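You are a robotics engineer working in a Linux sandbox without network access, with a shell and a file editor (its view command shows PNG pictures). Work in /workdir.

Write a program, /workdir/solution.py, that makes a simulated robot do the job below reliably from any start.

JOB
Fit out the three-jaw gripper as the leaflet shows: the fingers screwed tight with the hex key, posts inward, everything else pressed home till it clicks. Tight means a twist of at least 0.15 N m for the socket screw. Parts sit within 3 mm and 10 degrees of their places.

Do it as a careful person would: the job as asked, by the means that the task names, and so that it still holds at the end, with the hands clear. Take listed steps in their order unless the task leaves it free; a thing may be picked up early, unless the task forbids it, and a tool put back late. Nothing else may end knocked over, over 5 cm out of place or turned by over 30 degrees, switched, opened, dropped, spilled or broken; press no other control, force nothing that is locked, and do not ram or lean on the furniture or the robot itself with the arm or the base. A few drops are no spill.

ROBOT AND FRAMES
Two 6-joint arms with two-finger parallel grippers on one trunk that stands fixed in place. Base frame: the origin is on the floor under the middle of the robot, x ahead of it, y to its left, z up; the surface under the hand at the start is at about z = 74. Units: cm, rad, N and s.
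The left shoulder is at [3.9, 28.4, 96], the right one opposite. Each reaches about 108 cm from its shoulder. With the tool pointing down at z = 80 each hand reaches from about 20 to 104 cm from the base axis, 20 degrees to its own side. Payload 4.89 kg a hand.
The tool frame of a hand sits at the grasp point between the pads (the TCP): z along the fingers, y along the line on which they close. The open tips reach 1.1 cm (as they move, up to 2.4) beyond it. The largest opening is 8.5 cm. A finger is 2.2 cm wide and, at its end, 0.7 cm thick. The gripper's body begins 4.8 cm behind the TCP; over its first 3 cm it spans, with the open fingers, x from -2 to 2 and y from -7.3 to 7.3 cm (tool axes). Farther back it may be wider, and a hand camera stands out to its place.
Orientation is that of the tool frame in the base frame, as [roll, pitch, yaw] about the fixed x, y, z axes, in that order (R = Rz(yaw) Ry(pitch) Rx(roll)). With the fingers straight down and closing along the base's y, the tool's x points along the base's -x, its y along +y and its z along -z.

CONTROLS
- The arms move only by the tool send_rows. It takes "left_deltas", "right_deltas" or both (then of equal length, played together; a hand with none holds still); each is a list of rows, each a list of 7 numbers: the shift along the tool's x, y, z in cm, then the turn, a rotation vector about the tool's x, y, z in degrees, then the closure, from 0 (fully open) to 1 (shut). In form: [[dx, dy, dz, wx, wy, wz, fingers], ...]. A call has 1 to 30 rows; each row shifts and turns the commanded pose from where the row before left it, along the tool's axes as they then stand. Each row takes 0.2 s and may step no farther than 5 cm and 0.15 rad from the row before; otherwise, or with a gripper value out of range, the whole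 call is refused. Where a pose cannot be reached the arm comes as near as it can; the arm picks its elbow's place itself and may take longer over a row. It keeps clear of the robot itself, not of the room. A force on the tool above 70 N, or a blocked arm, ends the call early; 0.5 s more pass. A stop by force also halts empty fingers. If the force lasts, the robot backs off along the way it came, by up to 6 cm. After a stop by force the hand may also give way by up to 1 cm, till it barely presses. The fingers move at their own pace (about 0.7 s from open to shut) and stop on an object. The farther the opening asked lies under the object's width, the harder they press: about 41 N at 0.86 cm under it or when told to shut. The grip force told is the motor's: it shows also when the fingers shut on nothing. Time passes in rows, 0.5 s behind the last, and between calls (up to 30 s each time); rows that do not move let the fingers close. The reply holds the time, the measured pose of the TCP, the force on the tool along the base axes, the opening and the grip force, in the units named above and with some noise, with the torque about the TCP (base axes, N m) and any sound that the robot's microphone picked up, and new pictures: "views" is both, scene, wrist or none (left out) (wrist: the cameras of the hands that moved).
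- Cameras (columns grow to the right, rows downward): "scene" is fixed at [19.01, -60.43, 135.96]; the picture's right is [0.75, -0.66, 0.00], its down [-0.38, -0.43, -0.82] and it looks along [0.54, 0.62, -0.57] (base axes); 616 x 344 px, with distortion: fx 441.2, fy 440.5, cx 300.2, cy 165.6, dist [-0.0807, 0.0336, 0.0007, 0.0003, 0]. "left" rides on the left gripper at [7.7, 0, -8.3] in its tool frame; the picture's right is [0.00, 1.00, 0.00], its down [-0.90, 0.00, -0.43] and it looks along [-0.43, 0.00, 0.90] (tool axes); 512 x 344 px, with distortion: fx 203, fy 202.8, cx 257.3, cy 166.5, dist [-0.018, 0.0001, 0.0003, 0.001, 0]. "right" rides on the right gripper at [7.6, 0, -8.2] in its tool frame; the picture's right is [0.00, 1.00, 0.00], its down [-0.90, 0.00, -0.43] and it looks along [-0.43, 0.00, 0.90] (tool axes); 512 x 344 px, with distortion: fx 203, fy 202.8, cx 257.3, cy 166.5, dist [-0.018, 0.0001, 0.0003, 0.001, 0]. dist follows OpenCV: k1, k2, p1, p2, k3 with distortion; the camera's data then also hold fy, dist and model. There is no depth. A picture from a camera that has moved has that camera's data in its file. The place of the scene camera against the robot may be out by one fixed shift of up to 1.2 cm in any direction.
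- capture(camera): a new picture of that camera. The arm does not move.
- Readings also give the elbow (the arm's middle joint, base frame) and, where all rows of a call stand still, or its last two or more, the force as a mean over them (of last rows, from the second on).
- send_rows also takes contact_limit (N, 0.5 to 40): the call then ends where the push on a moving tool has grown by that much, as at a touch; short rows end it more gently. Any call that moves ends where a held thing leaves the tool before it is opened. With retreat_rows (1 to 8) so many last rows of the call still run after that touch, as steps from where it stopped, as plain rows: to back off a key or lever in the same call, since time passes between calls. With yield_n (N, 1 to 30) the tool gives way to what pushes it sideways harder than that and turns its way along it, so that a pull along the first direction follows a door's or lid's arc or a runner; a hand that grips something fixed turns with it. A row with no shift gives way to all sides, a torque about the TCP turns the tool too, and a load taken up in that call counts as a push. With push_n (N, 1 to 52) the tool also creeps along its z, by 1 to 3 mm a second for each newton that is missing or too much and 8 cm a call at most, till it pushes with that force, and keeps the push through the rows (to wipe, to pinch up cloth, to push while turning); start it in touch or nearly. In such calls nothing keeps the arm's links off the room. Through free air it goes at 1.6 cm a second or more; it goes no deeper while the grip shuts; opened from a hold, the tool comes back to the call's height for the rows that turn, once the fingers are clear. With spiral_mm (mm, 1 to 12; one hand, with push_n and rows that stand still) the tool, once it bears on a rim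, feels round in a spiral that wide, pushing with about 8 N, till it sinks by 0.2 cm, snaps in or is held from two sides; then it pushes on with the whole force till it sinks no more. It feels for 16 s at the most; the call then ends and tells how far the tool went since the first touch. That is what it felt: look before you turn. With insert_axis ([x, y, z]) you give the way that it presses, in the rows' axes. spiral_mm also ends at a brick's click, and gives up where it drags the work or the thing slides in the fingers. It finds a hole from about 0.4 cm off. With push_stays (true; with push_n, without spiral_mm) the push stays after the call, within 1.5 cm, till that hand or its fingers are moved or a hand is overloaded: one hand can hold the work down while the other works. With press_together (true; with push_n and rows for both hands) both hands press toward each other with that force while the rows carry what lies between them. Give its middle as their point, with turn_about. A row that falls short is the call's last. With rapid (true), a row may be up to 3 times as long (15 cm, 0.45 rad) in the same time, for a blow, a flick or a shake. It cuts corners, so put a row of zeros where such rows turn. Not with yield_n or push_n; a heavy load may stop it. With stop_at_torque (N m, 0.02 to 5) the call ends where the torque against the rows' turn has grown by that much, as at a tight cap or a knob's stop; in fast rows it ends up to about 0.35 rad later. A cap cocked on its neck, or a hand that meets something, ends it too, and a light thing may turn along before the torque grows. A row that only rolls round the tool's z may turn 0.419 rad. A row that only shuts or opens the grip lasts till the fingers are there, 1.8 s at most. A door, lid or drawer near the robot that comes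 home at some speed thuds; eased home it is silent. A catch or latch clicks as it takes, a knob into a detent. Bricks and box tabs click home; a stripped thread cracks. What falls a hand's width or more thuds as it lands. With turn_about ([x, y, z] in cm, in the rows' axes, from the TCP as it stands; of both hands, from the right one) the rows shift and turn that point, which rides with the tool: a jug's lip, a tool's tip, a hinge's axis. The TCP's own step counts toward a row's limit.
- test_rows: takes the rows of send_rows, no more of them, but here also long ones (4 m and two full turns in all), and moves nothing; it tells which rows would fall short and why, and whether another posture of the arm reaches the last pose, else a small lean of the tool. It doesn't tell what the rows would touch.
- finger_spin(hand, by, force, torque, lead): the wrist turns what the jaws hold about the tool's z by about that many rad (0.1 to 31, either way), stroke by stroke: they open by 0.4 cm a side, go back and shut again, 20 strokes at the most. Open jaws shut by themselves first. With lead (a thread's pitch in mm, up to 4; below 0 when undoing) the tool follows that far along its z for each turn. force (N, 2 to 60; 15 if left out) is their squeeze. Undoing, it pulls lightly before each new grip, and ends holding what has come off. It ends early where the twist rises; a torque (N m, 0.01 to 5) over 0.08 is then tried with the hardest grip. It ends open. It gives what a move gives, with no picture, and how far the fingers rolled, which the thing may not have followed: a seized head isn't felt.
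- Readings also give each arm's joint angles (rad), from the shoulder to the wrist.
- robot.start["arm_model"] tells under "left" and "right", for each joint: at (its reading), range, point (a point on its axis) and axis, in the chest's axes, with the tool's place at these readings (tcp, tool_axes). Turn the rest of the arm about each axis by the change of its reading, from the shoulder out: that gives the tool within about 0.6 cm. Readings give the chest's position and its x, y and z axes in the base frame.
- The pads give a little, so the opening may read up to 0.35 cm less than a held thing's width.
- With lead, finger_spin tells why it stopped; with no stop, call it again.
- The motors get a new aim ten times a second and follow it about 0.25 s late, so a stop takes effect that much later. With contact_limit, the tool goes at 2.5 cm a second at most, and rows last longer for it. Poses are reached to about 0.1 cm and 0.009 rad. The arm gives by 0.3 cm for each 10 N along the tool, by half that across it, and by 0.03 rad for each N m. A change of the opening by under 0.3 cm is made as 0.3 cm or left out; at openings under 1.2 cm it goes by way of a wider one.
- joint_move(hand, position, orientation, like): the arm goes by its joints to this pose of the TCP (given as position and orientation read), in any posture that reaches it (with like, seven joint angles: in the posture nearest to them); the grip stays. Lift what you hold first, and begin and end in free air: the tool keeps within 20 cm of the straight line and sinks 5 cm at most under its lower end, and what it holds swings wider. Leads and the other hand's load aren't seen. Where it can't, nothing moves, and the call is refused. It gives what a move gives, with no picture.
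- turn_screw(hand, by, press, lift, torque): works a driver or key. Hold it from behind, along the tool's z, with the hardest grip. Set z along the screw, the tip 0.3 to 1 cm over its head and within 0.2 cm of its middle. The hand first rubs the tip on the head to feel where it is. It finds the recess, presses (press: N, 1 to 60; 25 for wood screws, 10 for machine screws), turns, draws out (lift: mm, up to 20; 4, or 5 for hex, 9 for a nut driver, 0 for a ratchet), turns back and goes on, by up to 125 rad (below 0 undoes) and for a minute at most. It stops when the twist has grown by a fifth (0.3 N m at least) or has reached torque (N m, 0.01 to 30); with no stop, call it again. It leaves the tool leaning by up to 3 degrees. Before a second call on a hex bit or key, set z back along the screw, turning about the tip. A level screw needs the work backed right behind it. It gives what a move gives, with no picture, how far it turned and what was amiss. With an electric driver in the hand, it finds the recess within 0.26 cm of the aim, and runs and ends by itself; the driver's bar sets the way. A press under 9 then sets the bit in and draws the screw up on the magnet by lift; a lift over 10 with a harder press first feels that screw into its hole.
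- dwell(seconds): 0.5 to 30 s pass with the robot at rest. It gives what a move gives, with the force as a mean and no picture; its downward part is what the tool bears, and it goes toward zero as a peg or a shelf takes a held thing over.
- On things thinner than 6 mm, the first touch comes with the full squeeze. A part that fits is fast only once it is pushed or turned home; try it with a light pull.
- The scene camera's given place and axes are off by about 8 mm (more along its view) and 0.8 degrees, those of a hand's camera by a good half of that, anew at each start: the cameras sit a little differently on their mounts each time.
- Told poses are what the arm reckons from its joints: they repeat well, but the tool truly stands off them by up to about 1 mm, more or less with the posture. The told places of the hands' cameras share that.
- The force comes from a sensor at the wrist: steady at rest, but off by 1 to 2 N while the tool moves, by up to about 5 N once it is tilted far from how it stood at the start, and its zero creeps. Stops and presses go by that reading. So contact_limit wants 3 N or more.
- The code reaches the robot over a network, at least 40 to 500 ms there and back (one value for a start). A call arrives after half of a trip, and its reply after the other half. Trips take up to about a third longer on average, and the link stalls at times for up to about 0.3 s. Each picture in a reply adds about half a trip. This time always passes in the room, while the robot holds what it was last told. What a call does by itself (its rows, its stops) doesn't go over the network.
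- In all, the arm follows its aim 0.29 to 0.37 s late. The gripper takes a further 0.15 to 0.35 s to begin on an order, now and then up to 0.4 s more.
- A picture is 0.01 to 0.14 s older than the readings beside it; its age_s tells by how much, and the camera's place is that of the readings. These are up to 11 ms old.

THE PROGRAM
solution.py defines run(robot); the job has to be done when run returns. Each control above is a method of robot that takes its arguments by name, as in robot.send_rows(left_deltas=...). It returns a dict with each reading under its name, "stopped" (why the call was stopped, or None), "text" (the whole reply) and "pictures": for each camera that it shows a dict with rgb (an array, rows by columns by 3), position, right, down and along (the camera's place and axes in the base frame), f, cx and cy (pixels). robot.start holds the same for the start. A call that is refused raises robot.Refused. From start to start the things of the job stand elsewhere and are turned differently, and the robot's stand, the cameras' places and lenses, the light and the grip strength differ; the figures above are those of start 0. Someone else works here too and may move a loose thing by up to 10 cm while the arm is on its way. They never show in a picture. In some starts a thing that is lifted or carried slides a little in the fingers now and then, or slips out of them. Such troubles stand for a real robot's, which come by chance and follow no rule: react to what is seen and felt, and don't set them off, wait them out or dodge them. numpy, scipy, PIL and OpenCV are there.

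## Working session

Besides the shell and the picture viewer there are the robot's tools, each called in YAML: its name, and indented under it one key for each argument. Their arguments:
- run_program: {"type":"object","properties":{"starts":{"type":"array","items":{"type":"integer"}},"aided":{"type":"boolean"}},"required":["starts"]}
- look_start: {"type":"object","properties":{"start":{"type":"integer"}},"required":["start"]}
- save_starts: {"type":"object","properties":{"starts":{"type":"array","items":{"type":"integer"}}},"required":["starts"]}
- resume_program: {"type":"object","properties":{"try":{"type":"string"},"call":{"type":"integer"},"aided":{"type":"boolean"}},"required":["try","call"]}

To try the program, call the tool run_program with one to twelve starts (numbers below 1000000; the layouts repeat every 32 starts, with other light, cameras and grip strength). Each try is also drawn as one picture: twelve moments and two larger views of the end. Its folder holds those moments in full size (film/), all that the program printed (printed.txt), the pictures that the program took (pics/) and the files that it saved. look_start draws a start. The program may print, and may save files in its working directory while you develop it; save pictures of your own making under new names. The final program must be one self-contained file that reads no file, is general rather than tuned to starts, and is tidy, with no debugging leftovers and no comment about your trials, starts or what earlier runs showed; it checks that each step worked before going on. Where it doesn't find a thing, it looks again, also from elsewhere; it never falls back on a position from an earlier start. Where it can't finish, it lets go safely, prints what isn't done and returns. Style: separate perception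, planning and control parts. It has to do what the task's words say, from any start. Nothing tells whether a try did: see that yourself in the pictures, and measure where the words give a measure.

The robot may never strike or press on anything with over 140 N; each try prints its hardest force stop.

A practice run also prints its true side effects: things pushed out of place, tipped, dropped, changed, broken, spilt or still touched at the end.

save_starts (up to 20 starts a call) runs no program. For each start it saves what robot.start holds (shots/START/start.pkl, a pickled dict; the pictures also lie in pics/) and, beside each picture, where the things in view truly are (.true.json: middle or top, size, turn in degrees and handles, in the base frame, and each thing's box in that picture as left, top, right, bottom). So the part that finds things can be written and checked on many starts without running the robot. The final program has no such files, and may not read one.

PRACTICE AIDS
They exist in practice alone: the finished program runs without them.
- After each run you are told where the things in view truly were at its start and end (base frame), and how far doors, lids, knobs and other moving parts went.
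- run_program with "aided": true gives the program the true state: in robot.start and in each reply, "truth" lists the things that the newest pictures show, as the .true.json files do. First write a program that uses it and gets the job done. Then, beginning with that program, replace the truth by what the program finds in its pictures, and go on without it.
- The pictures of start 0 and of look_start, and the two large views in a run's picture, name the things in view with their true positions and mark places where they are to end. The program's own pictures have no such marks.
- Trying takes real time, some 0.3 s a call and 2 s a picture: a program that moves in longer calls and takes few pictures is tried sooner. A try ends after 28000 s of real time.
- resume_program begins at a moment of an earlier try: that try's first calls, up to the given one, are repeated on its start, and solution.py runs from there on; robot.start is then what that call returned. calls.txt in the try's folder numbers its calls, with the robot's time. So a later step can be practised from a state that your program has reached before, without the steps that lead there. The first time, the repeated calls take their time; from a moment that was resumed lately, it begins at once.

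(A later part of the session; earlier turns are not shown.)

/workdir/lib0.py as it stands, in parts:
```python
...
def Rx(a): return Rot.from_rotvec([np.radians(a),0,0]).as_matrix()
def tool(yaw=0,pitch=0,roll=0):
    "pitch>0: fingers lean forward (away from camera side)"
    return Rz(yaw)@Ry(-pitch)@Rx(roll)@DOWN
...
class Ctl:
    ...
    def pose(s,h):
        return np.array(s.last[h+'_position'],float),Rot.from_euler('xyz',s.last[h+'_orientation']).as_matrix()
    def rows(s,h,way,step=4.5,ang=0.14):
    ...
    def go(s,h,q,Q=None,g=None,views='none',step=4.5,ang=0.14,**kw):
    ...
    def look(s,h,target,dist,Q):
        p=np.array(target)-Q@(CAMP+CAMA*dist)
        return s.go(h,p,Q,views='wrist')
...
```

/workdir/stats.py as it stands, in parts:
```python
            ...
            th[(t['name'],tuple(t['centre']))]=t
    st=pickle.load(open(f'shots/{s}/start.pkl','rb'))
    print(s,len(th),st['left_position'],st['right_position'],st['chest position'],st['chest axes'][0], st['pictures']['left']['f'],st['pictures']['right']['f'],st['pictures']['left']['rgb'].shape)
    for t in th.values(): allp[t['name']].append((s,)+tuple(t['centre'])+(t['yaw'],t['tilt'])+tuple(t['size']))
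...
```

run_program:
  starts: [0]
  aided: true

```text
start 0: the program ran to its end; ended at 33 s after 16 calls; force stops 0; side effects: none; picture: runs/004_start0/film.png
truly, at the start (base frame, cm): gripper finger middle [73.0, -39.4, 76.3], turned 14.0 degrees; gripper finger middle [73.0, -16.1, 76.3], turned -17.0 degrees; gripper finger middle [58.5, -26.1, 76.3], turned 130.0 degrees; brass pusher middle [66.4, -23.1, 75.2], turned -150.0 degrees; blue air coupling middle [84.1, 9.4, 74.8], turned -94.0 degrees; red air coupling middle [57.0, 10.0, 74.8], turned 86.0 degrees; dowel pin middle [64.7, 4.4, 75.3], turned -147.0 degrees; dowel pin middle [58.1, -2.7, 74.5], turned -54.0 degrees; dowel pin middle [83.5, 28.6, 74.5], turned -64.0 degrees; socket screw middle [78.3, 29.7, 74.5], turned 176.0 degrees; socket screw middle [82.6, 19.6, 74.5], turned 158.0 degrees; socket screw middle [56.8, -11.7, 74.5], turned -162.0 degrees; orange finger pad middle [69.7, 7.3, 74.9], turned 59.0 degrees; orange finger pad middle [68.6, -34.6, 74.9], turned 163.0 degrees; orange finger pad middle [81.2, -14.3, 74.9], turned -61.0 degrees; tee-handle hex key middle [75.4, -26.2, 79.5], turned -25.0 degrees
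truly, at the end (base frame, cm): gripper finger middle [73.0, -39.4, 76.3], turned 14.0 degrees; gripper finger middle [73.0, -16.1, 76.3], turned -17.0 degrees; gripper finger middle [58.5, -26.1, 76.3], turned 130.0 degrees; brass pusher middle [66.4, -23.1, 75.2], turned -150.0 degrees; red air coupling middle [57.0, 10.0, 74.8], turned 86.0 degrees; dowel pin middle [64.7, 4.4, 75.3], turned -147.0 degrees; dowel pin middle [58.1, -2.7, 74.5], turned -54.0 degrees; socket screw middle [56.8, -11.7, 74.5], turned -162.0 degrees; orange finger pad middle [69.7, 7.3, 74.9], turned 59.0 degrees; orange finger pad middle [68.6, -34.6, 74.9], turned 163.0 degrees; orange finger pad middle [81.2, -14.3, 74.9], turned -61.0 degrees; coupling holder middle [63.0, 20.8, 74.6], turned -90.0 degrees; screw holder middle [74.0, 18.5, 74.8], turned -90.0 degrees; key holder middle [75.4, -26.2, 76.2], turned -115.0 degrees; tee-handle hex key middle [75.4, -26.2, 79.5], turned -25.0 degrees; gripper leaflet middle [99.8, -3.5, 87.3], turned -99.0 degrees
left err [-0.04 -0.01  0.03] 0.21 F [-0.4, -0.4, -0.2] gap 8.51 t 1.7
right err [-0.07 -0.07  0.03] 0.11 F [0.9, 0.9, -0.4] gap 8.51 t 5.2
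right err [-2.49 -2.51 -0.1 ] 0.22 F [1.2, 0.9, -0.2] gap 8.51 t 7.8
right err [ 0.08  0.18 -0.06] 0.22 F [1.3, 0.8, 0.7] gap 8.51 t 10.3
right err [-0.01 -0.2   0.03] 0.33 F [0.8, 0.9, -0.2] gap 8.51 t 12.4
right err [-0.16  0.11 -0.04] 0.46 F [1.0, 1.0, -0.3] gap 8.51 t 14.3
right err [-0.04  0.    0.  ] 0.23 F [0.5, 0.0, -0.2] gap 8.51 t 16.5
right err [ 0.06 -0.01  0.11] 0.19 F [-1.0, -0.1, -0.1] gap 8.51 t 18.9
right err [-0.08 -0.01 -0.08] 0.35 F [0.3, 0.9, -0.2] gap 8.51 t 21.2
right err [ 0.02 -0.08 -0.01] 0.15 F [1.3, 0.7, -0.6] gap 8.51 t 22.5
right err [0.04 0.12 0.04] 0.35 F [0.5, 0.6, -1.1] gap 8.51 t 24.6
right err [-0.13 -0.14 -0.04] 0.53 F [-1.1, 0.8, 0.1] gap 8.51 t 26.3
right err [ 0.06  0.02 -0.01] 0.21 F [0.1, -0.3, -0.2] gap 8.51 t 27.8
left err [ 0.03 -0.05 -0.06] 0.45 F [-0.5, 0.1, -0.3] gap 8.51 t 30.4
left err [0.04 0.03 0.01] 0.46 F [-0.1, 0.3, -0.3] gap 8.51 t 31.9
left err [-0.14 -0.01  0.  ] 0.33 F [0.0, 0.8, -0.4] gap 8.51 t 33.2
```

```bash
cd /workdir; ls runs/004_start0 runs/004_start0/pics | head -70; cat runs/004_start0/calls.txt | cut -c1-200 | head; cat > mos.py <<'E'
import sys,cv2,numpy as np
# usage: mos.py out scale cols files...
out,s,cols=sys.argv[1],float(sys.argv[2]),int(sys.argv[3])
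ims=[]
for f in sys.argv[4:]:
    im=cv2.imread(f)
    if 'scene' not in f and 'film' not in f and im.shape[:2]==(344,512): im=im[::-1,::-1].copy()
    im=cv2.resize(im,None,fx=s,fy=s,interpolation=cv2.INTER_CUBIC)
    cv2.putText(im,f.split('/')[-1],(3,14),0,0.5,(0,255,255),1); ims.append(im)
H=max(i.shape[0] for i in ims);W=max(i.shape[1] for i in ims)
ims=[cv2.copyMakeBorder(i,0,H-i.shape[0],0,W-i.shape[1],0) for i in ims]
while len(ims)%cols: ims.append(np.zeros_like(ims[0]))
cv2.imwrite(out,np.vstack([np.hstack(ims[i:i+cols]) for i in range(0,len(ims),cols)]))
E
```

```text
runs/004_start0:
calls.txt
film
film.png
pics
printed.txt
solution.py

runs/004_start0/pics:
000_left.json
000_left.png
000_right.json
000_right.png
000_scene.json
000_scene.png
002_right.json
002_right.png
004_right.json
004_right.png
005_right.json
005_right.png
007_right.json
007_right.png
008_right.json
008_right.png
011_right.json
011_right.png
012_right.json
012_right.png
013_right.json
013_right.png
016_right.json
016_right.png
017_right.json
017_right.png
019_left.json
019_left.png
020_left.json
020_left.png
021_left.json
021_left.png
1 1.7 s send_rows
2 5.2 s send_rows
3 7.8 s send_rows
4 10.3 s send_rows
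5 12.4 s send_rows
6 14.3 s send_rows
7 16.5 s send_rows
8 18.9 s send_rows
9 21.2 s send_rows
10 22.5 s send_rows
```

```bash
cd /workdir; P=runs/004_start0/pics; python3 mos.py v/a.png 1.9 2 $P/002_right.png $P/004_right.png $P/005_right.png $P/007_right.png; python3 mos.py v/b.png 1.9 2 $P/008_right.png $P/011_right.png $P/012_right.png $P/013_right.png
```

```text
(no output)
```

View /workdir/v/a.png

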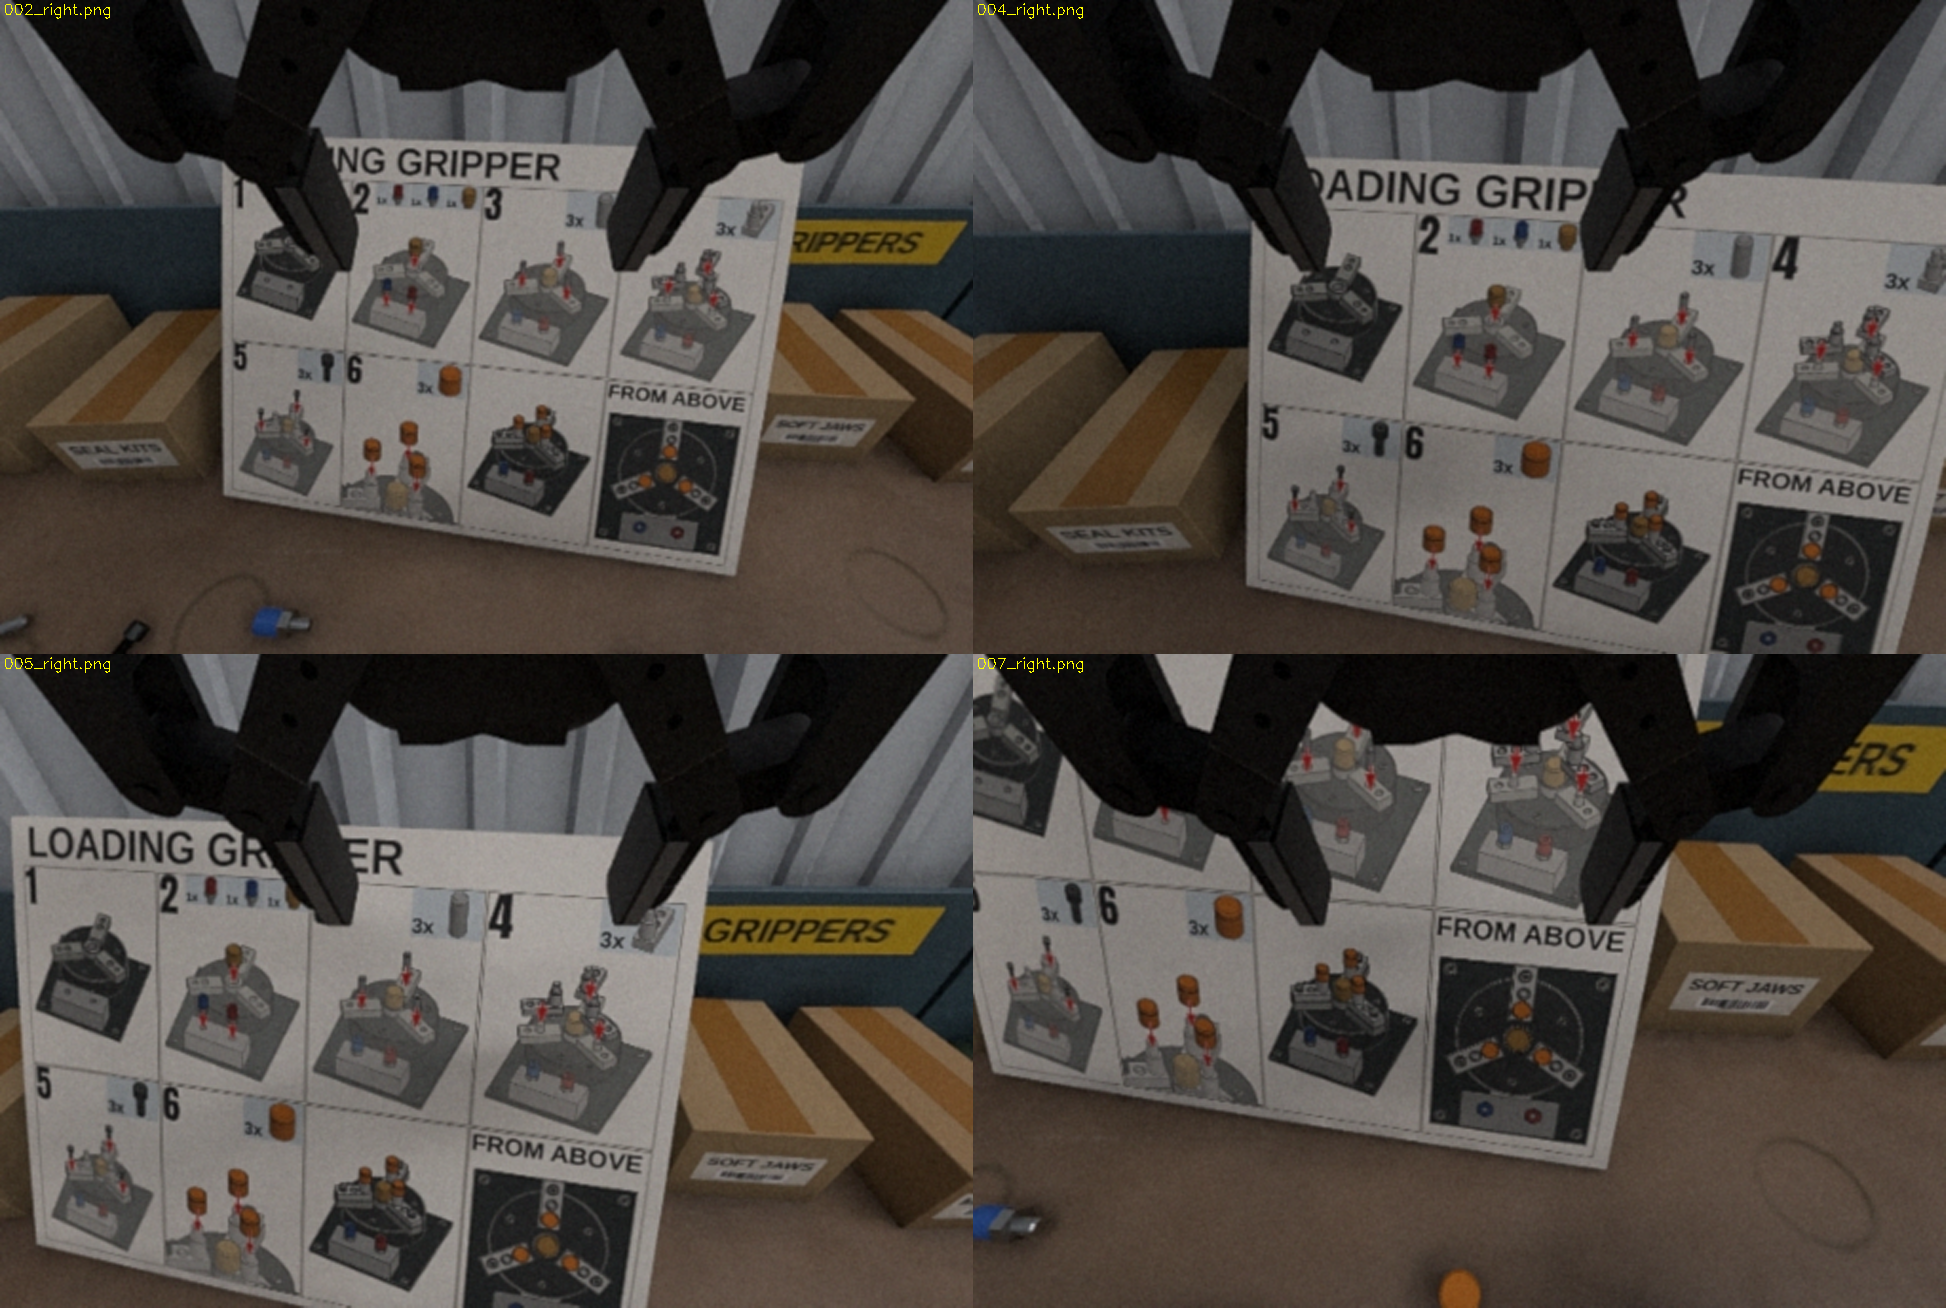

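View /workdir/v/b.png

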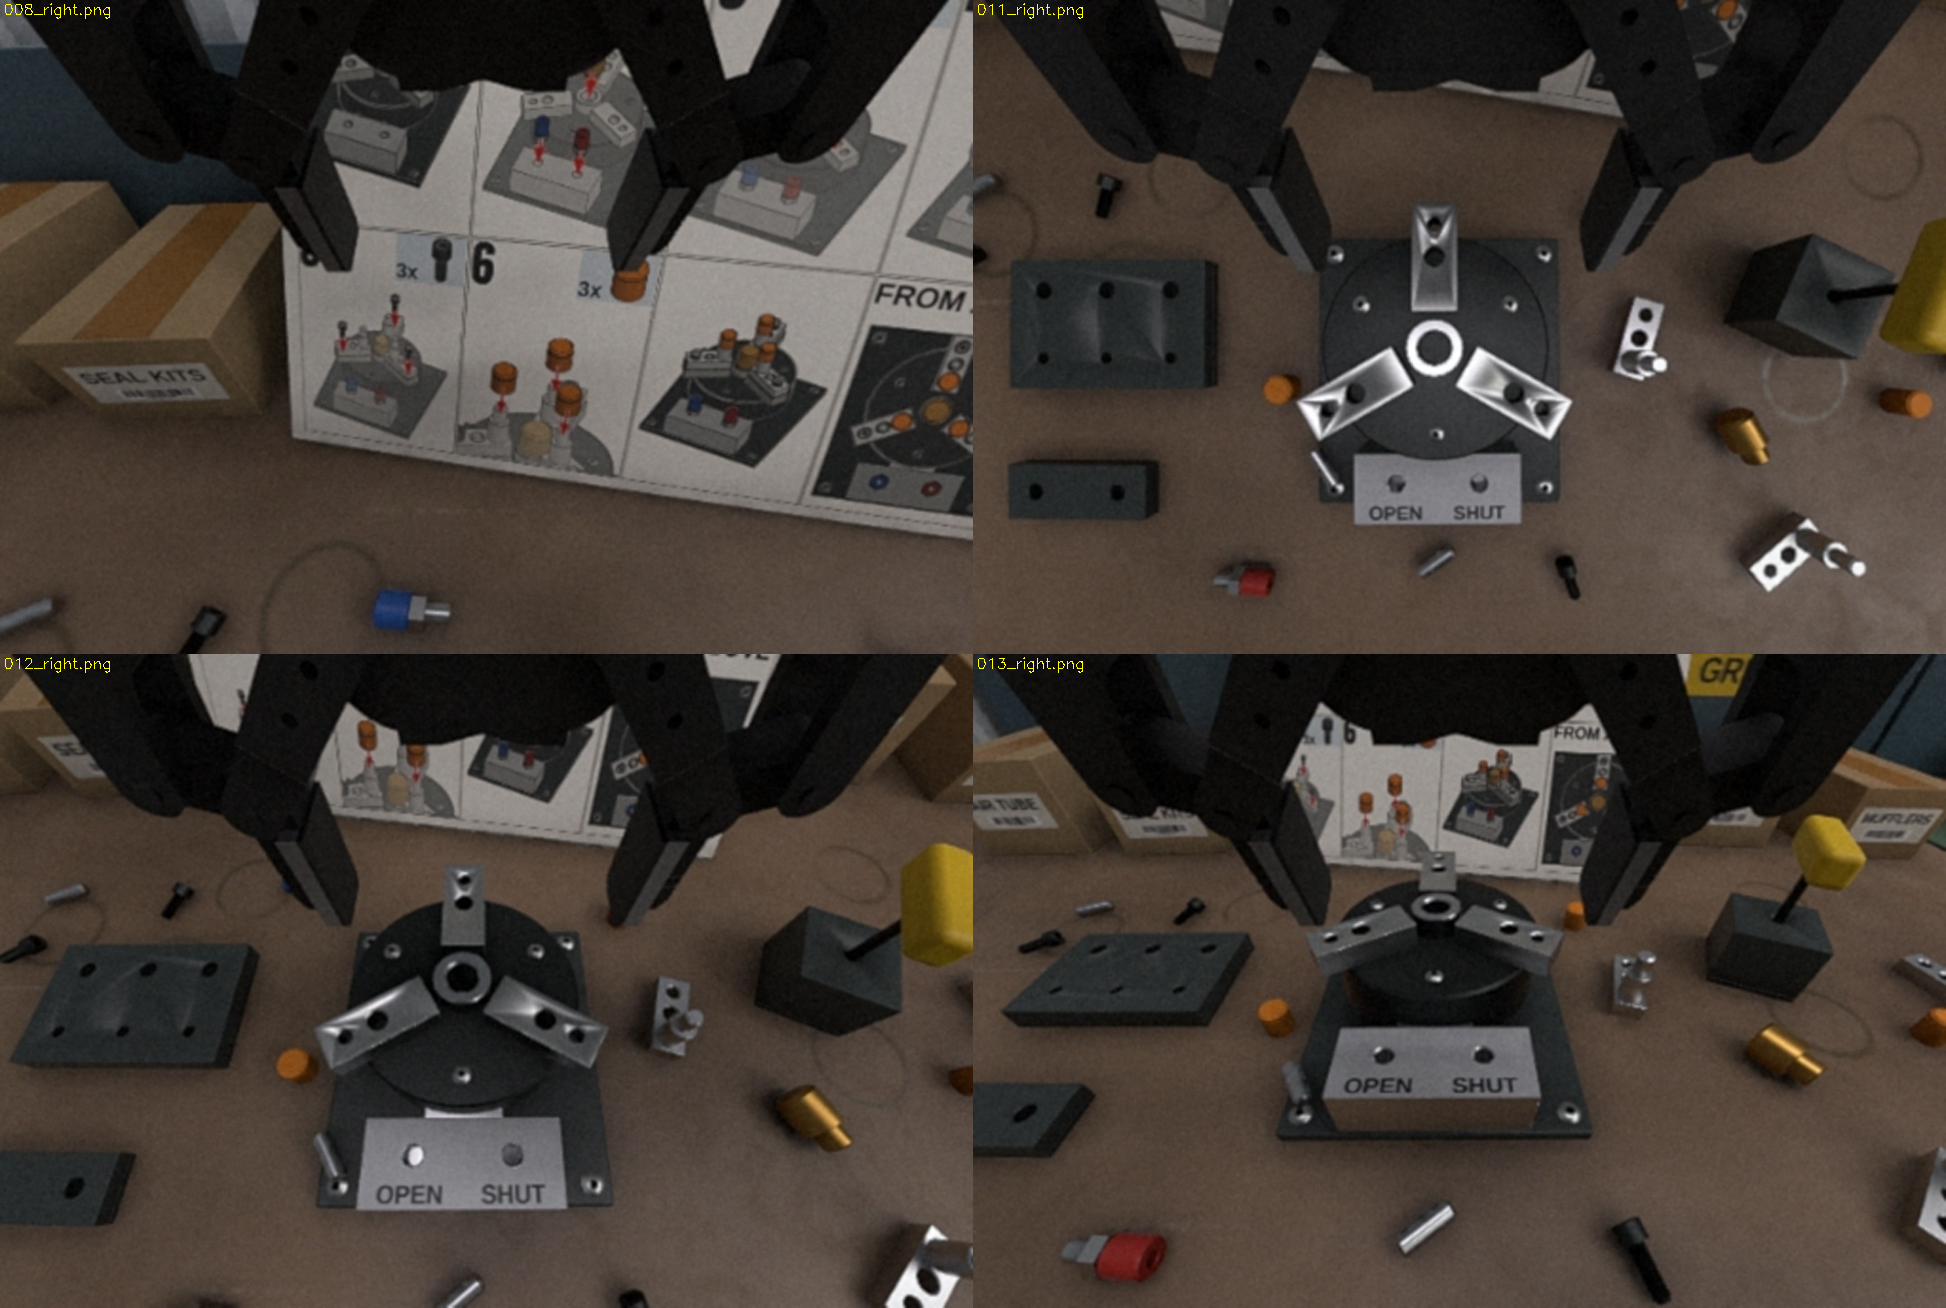

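```bash
cd /workdir; P=runs/004_start0/pics; python3 mos.py v/a.png 1.9 2 $P/016_right.png $P/017_right.png $P/019_left.png $P/021_left.png; python3 - <<'E'
import cv2,numpy as np,pickle
from lib0 import *
# rectified top views from start pictures to see all layouts
def ortho(pic,x0,x1,y0,y1,res,z):
    xs=np.arange(x1,x0,-res); ys=np.arange(y1,y0,-res)
    X,Y=np.meshgrid(xs,ys,indexing='ij')
    P=np.stack([X,Y,np.full_like(X,z)],-1)-pic['position']
    a=P@pic['right'];b=P@pic['down'];c=P@pic['along']
    x=a/c;y=b/c;r2=x*x+y*y;k=pic['dist']
    f=1+k[0]*r2+k[1]*r2*r2
    u=pic['f']*(x*f+2*k[2]*x*y+k[3]*(r2+2*x*x))+pic['cx'];v=pic['fy']*(y*f+k[2]*(r2+2*y*y)+2*k[3]*x*y)+pic['cy']
    return cv2.remap(pic['rgb'][...,::-1].copy(),u.astype('f4'),v.astype('f4'),cv2.INTER_LINEAR)
ims=[]
for s in range(32):
    st=pickle.load(open(f'shots/{s}/start.pkl','rb'))
    l=ortho(st['pictures']['left'],15,100,-55,60,0.35,74);r=ortho(st['pictures']['right'],15,100,-55,60,0.35,74)
    im=l.copy(); n=int(58/0.35); im[:,n:]=r[:,n:]
    cv2.putText(im,str(s),(3,14),0,0.5,(0,255,255),1); ims.append(im)
ims+= [np.zeros_like(im)]*4
cv2.imwrite('v/b.png',np.vstack([np.hstack(ims[i:i+6]) for i in range(0,36,6)]))
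E
```

```text
(no output)
```

View /workdir/v/a.png

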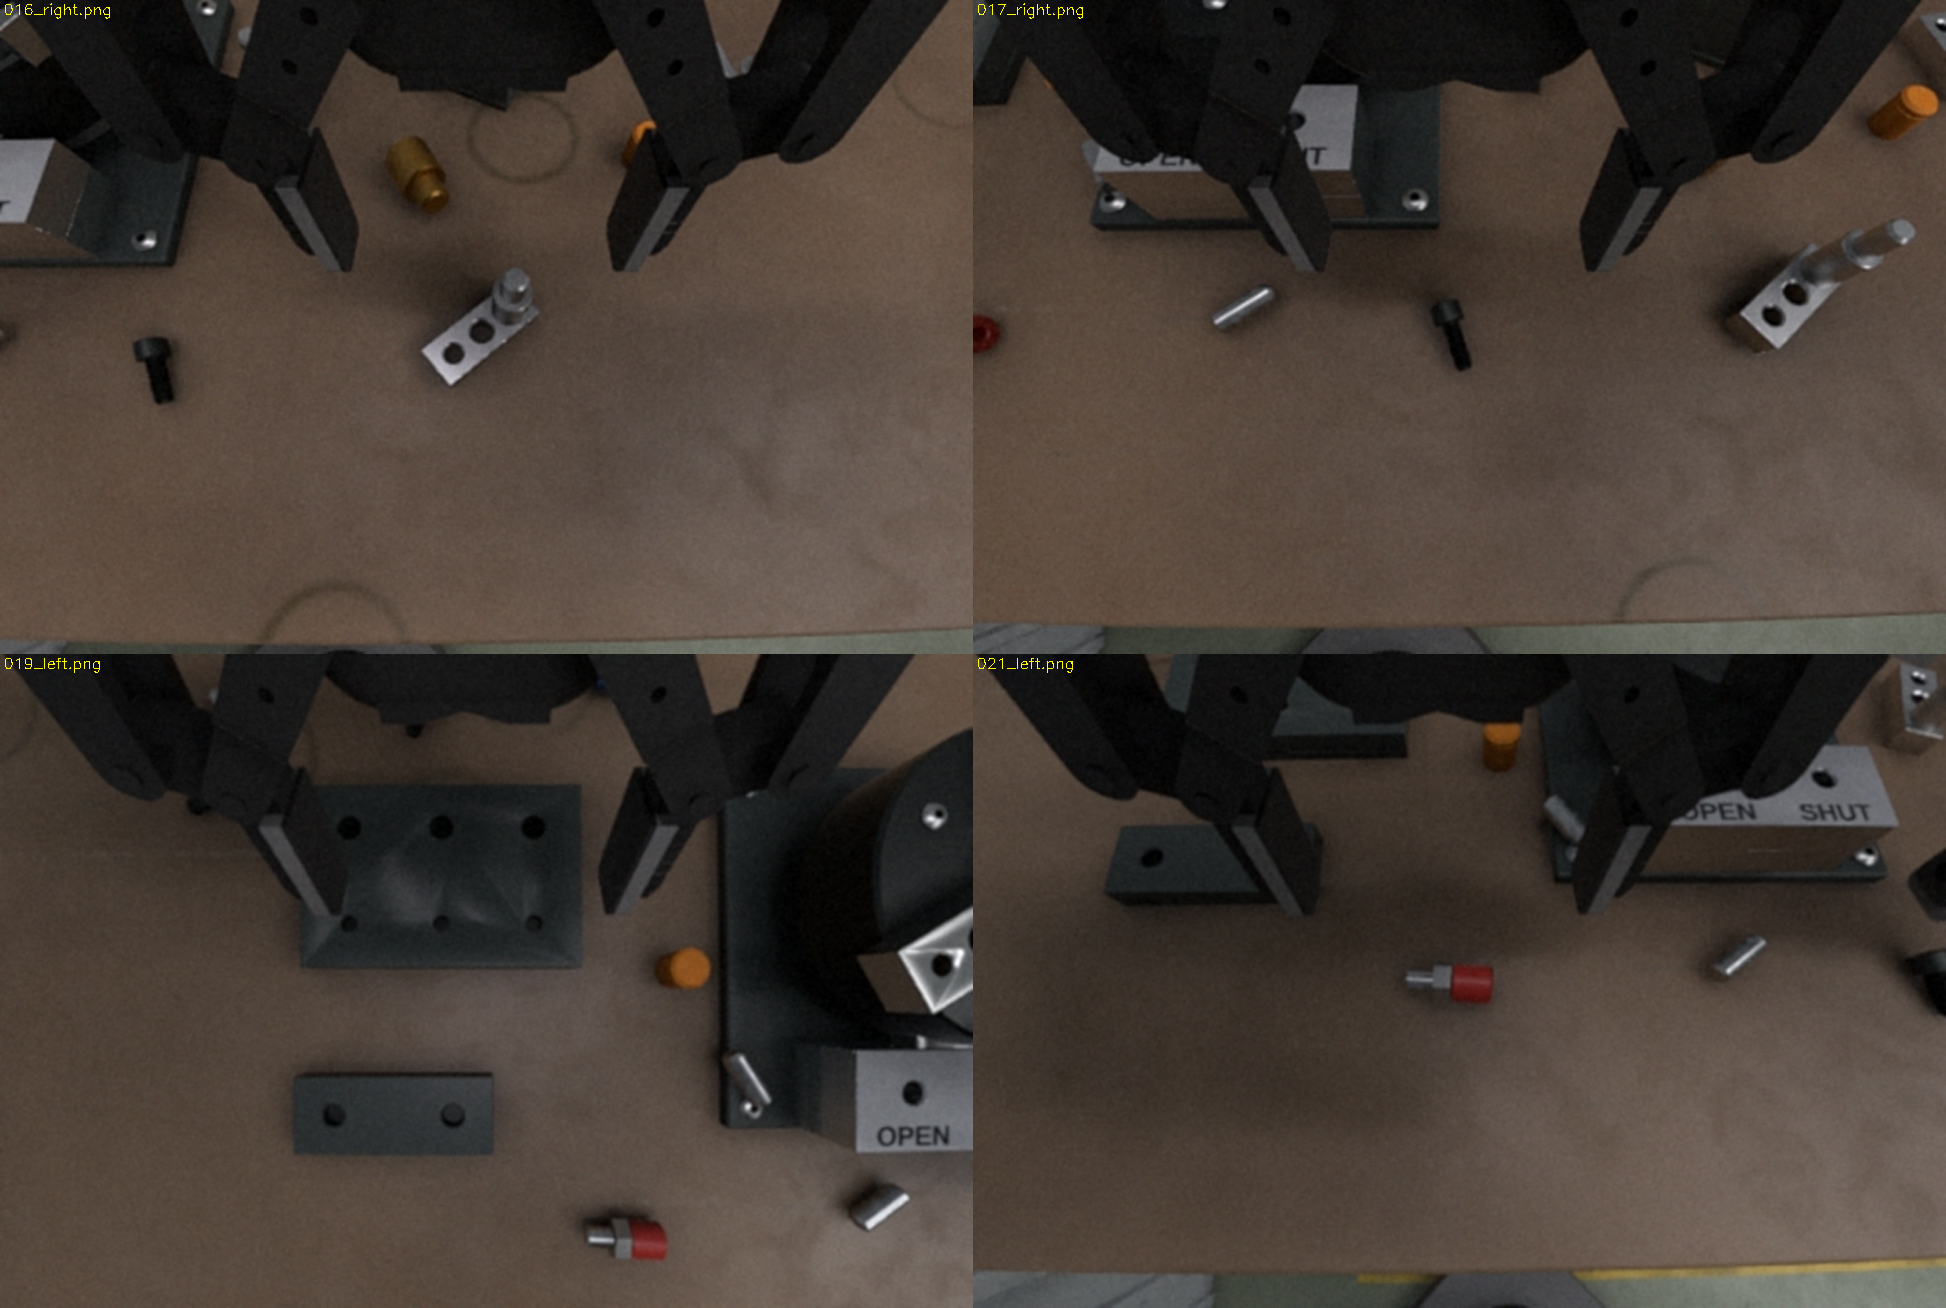

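View /workdir/v/b.png

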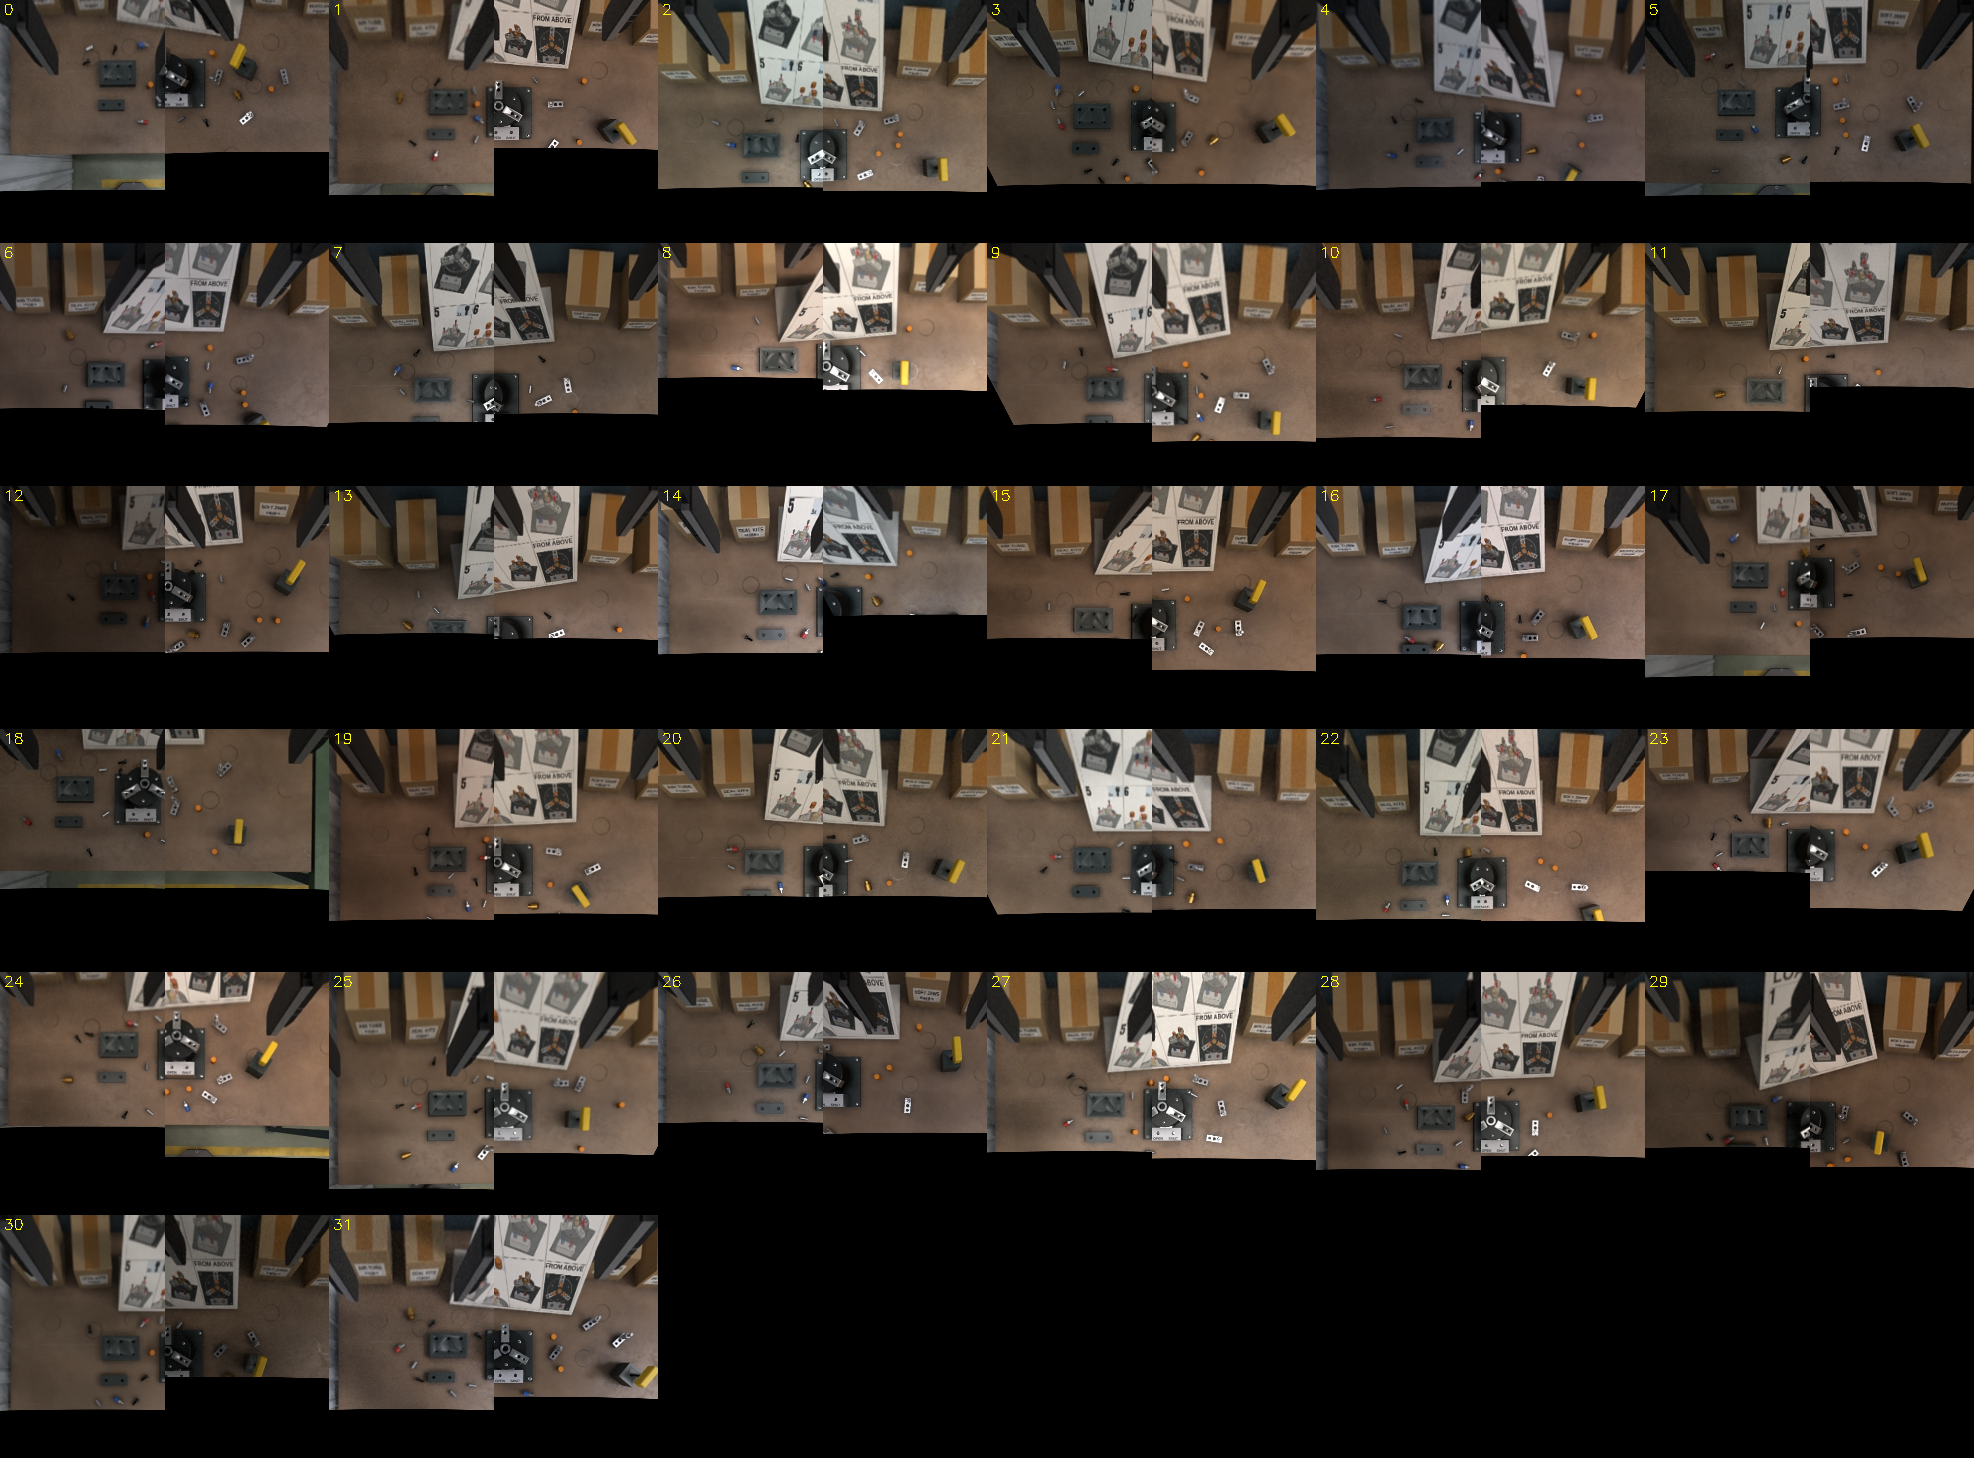

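```bash
cd /workdir; python3 - <<'E'
import pickle,numpy as np
for s in [0,1,2,3,24,27]:
    st=pickle.load(open(f'shots/{s}/start.pkl','rb'))
    for h in ['left','right']:
        p=st['pictures'][h]
        from scipy.spatial.transform import Rotation as Rot
        R=Rot.from_euler('xyz',st[h+'_orientation']).as_matrix()
        print(s,h,p['cx'],p['cy'],p['dist'],np.round(R.T@(p['position']-st[h+'_position']),2),np.round(R.T@p['along'],4),np.round(R.T@p['right'],4))
A=pickle.load(open('allp.pkl','rb'))
for n in ['screw holder','gripper leaflet','coupling holder']: print(n,[x[:5] for x in A[n]])
for n,v in A.items():
    for x in v:
        if x[0]==27: print(n,x)
for n in ['dowel pin','socket screw','red air coupling']:
    print(n,[x[:6] for x in A[n] if x[3]>(74.55 if 'coup' not in n else 74.85)])
E
```

```text
0 left 257.3 166.5 [-0.018   0.0001  0.0003  0.001   0.    ] [ 7.61 -0.03 -8.25] [-0.4294  0.001   0.9031] [ 1.2e-03  1.0e+00 -5.0e-04]
0 right 257.3 166.5 [-0.018   0.0001  0.0003  0.001   0.    ] [ 7.63 -0.07 -8.22] [-4.302e-01  6.000e-04  9.028e-01] [ 3.e-04  1.e+00 -4.e-04]
1 left 257.3 166.5 [-0.018   0.0001  0.0003  0.001   0.    ] [ 7.7   0.02 -8.27] [-4.302e-01  2.000e-04  9.028e-01] [-1.e-04  1.e+00 -3.e-04]
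1 right 257.3 166.5 [-0.018   0.0001  0.0003  0.001   0.    ] [ 7.61  0.05 -8.34] [-0.4308  0.0015  0.9025] [-2.0e-04  1.0e+00 -1.8e-03]
2 left 257.3 166.5 [-0.018   0.0001  0.0003  0.001   0.    ] [ 7.72  0.01 -8.24] [-0.4304  0.0017  0.9026] [-2.e-04  1.e+00 -2.e-03]
2 right 257.3 166.5 [-0.018   0.0001  0.0003  0.001   0.    ] [ 7.68  0.07 -8.34] [-4.308e-01  4.000e-04  9.024e-01] [-0.0012  1.     -0.001 ]
3 left 257.3 166.5 [-0.018   0.0001  0.0003  0.001   0.    ] [ 7.69 -0.01 -8.25] [-4.309e-01  7.000e-04  9.023e-01] [ 0.e+00  1.e+00 -7.e-04]
3 right 257.3 166.5 [-0.018   0.0001  0.0003  0.001   0.    ] [ 7.78 -0.01 -8.37] [-4.303e-01 -3.000e-04  9.027e-01] [-4.e-04  1.e+00  2.e-04]
24 left 257.3 166.5 [-0.018   0.0001  0.0003  0.001   0.    ] [ 7.66  0.02 -8.27] [-4.314e-01  4.000e-04  9.022e-01] [ 7.e-04  1.e+00 -1.e-04]
24 right 257.3 166.5 [-0.018   0.0001  0.0003  0.001   0.    ] [ 7.7  -0.04 -8.34] [-4.316e-01 -7.000e-04  9.020e-01] [-5.e-04  1.e+00  5.e-04]
27 left 257.3 166.5 [-0.018   0.0001  0.0003  0.001   0.    ] [ 7.71  0.05 -8.23] [-0.4287 -0.0019  0.9035] [-0.0022  1.      0.0011]
27 right 257.3 166.5 [-0.018   0.0001  0.0003  0.001   0.    ] [ 7.61  0.01 -8.35] [-0.4289 -0.0023  0.9033] [-0.0026  1.      0.0014]
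screw holder [(3, 59.0, 23.5, 74.8, -90.0), (6, 54.0, 23.5, 74.8, -90.0), (7, 49.0, 23.5, 74.8, -90.0), (14, 59.0, 18.5, 74.8, -90.0), (20, 54.0, 23.5, 74.8, -90.0), (22, 49.0, 23.5, 74.8, -90.0), (27, 54.0, 18.5, 74.8, -90.0)]
gripper leaflet [(10, 79.1, 0.8, 87.3, -83.0), (11, 73.9, -3.1, 87.3, -87.0), (13, 73.1, -4.1, 87.3, -81.0)]
coupling holder [(24, 63.0, 20.8, 74.6, -90.0), (31, 43.0, 20.8, 74.6, -90.0)]
gripper finger (27, 52.9, -21.1, 76.3, 13.0, 0, 5.2, 2.0, 4.6)
gripper finger (27, 62.2, -13.8, 76.3, -107.0, 0, 5.2, 2.0, 4.6)
gripper finger (27, 42.5, -18.5, 76.3, 80.0, 0, 5.2, 2.0, 4.6)
brass pusher (27, 31.7, -0.9, 75.2, 178.0, 90, 2.4, 2.4, 3.4)
blue air coupling (27, 30.7, 5.6, 74.8, -108.0, 90, 1.6, 1.8, 3.6)
red air coupling (27, 48.0, 31.2, 74.8, -58.0, 90, 1.6, 1.8, 3.6)
dowel pin (27, 57.3, 9.1, 74.5, 3.0, 90, 1.0, 1.0, 2.7)
dowel pin (27, 57.3, -11.6, 75.0, -66.0, 120, 1.0, 1.0, 2.7)
dowel pin (27, 37.8, 3.1, 74.5, -94.0, 90, 1.0, 1.0, 2.7)
socket screw (27, 64.0, 30.5, 74.5, 178.0, 81, 1.3, 1.3, 2.9)
socket screw (27, 32.1, 22.0, 74.5, 157.0, 81, 1.3, 1.3, 2.9)
socket screw (27, 60.0, 26.1, 74.5, 128.0, 81, 1.3, 1.3, 2.9)
orange finger pad (27, 44.8, 8.6, 74.9, 117.0, 0, 1.8, 1.8, 1.9)
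orange finger pad (27, 62.8, -2.4, 74.9, 166.0, 0, 1.8, 1.8, 1.9)
orange finger pad (27, 61.6, 3.0, 74.9, -6.0, 0, 1.8, 1.8, 1.9)
screw holder (27, 54.0, 18.5, 74.8, -90.0, 0, 12.8, 8.4, 1.6)
dowel pin [(0, 64.7, 4.4, 75.3, -147.0, 90), (4, 59.6, 3.4, 75.3, -90.0, 90), (7, 45.2, 10.5, 75.1, 109.0, 58), (8, 61.7, -12.0, 74.9, -100.0, 109), (20, 53.8, -6.6, 75.0, -127.0, 60), (27, 57.3, -11.6, 75.0, -66.0, 120)]
socket screw [(6, 52.4, 9.9, 75.3, 177.0, 81), (6, 44.1, -4.5, 75.3, 141.0, 81), (9, 38.6, -9.8, 75.3, 59.0, 81), (10, 56.0, 10.7, 74.9, 38.0, 102), (12, 69.2, -6.1, 75.3, 100.0, 81), (15, 54.9, 9.4, 75.3, -34.0, 81), (16, 60.2, -0.5, 75.0, -37.0, 103), (18, 84.7, 18.0, 75.1, 77.0, 115), (21, 53.8, -6.2, 75.0, -126.0, 110), (29, 49.8, 9.5, 75.3, 159.0, 81)]
red air coupling [(19, 54.5, 5.8, 75.1, 137.0, 101)]
```

```bash
cd /workdir; cat lib0.py > solution.py; cat >> solution.py <<'E'
import pickle
def run(robot):
    c=Ctl(robot); D=[]
    def keep(tag,r):
        D.append((tag,{k:v for k,v in r.items()}))
    F=np.array([54,-2.5,79.])
    c.go('left',[45,45,106],tool())
    for h,sg in (('right',1),('left',-1)):
        for yaw,p,d in [(0,-25,20),(0,0,17),(60,0,17),(120,-10,19),(-60,0,17),(-120,-10,19),(0,25,20),(0,-25,30)]:
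            if h=='left' and abs(yaw)==60: continue
            if yaw==-60 or (h=='left' and yaw==-120): c.go(h,c.pose(h)[0]+[0,0,5],tool())
            Q=tool(yaw,p)
            keep(h,c.look(h,F+Q@np.array([2.0,0,0]),d,Q))
        if h=='right':
            c.go(h,[45,-3,95],tool())
            keep('side',c.look(h,[52,-2.5,78.5],22,tool(0,40)))
            c.go(h,[45,-3,100],tool())
        c.go(h,[45,-40*sg,106],tool())
    # V pose
    M=np.array([42,0,98.])
    QL=Rx(-45)@tool(90); QR=Rx(45)@tool(0)
    print(QL,QR)
    c.go('left',M-QL[:,2]*2.0,QL,g=0.88)
    keep('v',c.go('right',M-QR[:,2]*9,QR,g=0.7,views='both'))
    keep('v',robot.capture(camera='left'))
    keep('v',c.go('right',M-QR[:,2]*5,QR,g=0.7,views='both'))
    keep('v',robot.capture(camera='left'))
    keep('v',c.go('right',M-QR[:,2]*3.7,QR,g=0.7,views='both'))
    keep('v',robot.capture(camera='left'))
    print(c.last['text'])
    for g in [0.0,0.2,0.4,0.5,0.6,0.7,0.8,0.9,1.0]:
        if g==0: c.go('right',M-QR[:,2]*7,QR,g=0.7)
        c.go('right',M-QR[:,2]*7,QR,g=g)
        keep('g',robot.dwell(seconds=1)); print(g,D[-1][1]['right_finger_gap'])
    pickle.dump(D,open('data.pkl','wb'))
E
```

```text
(no output)
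```

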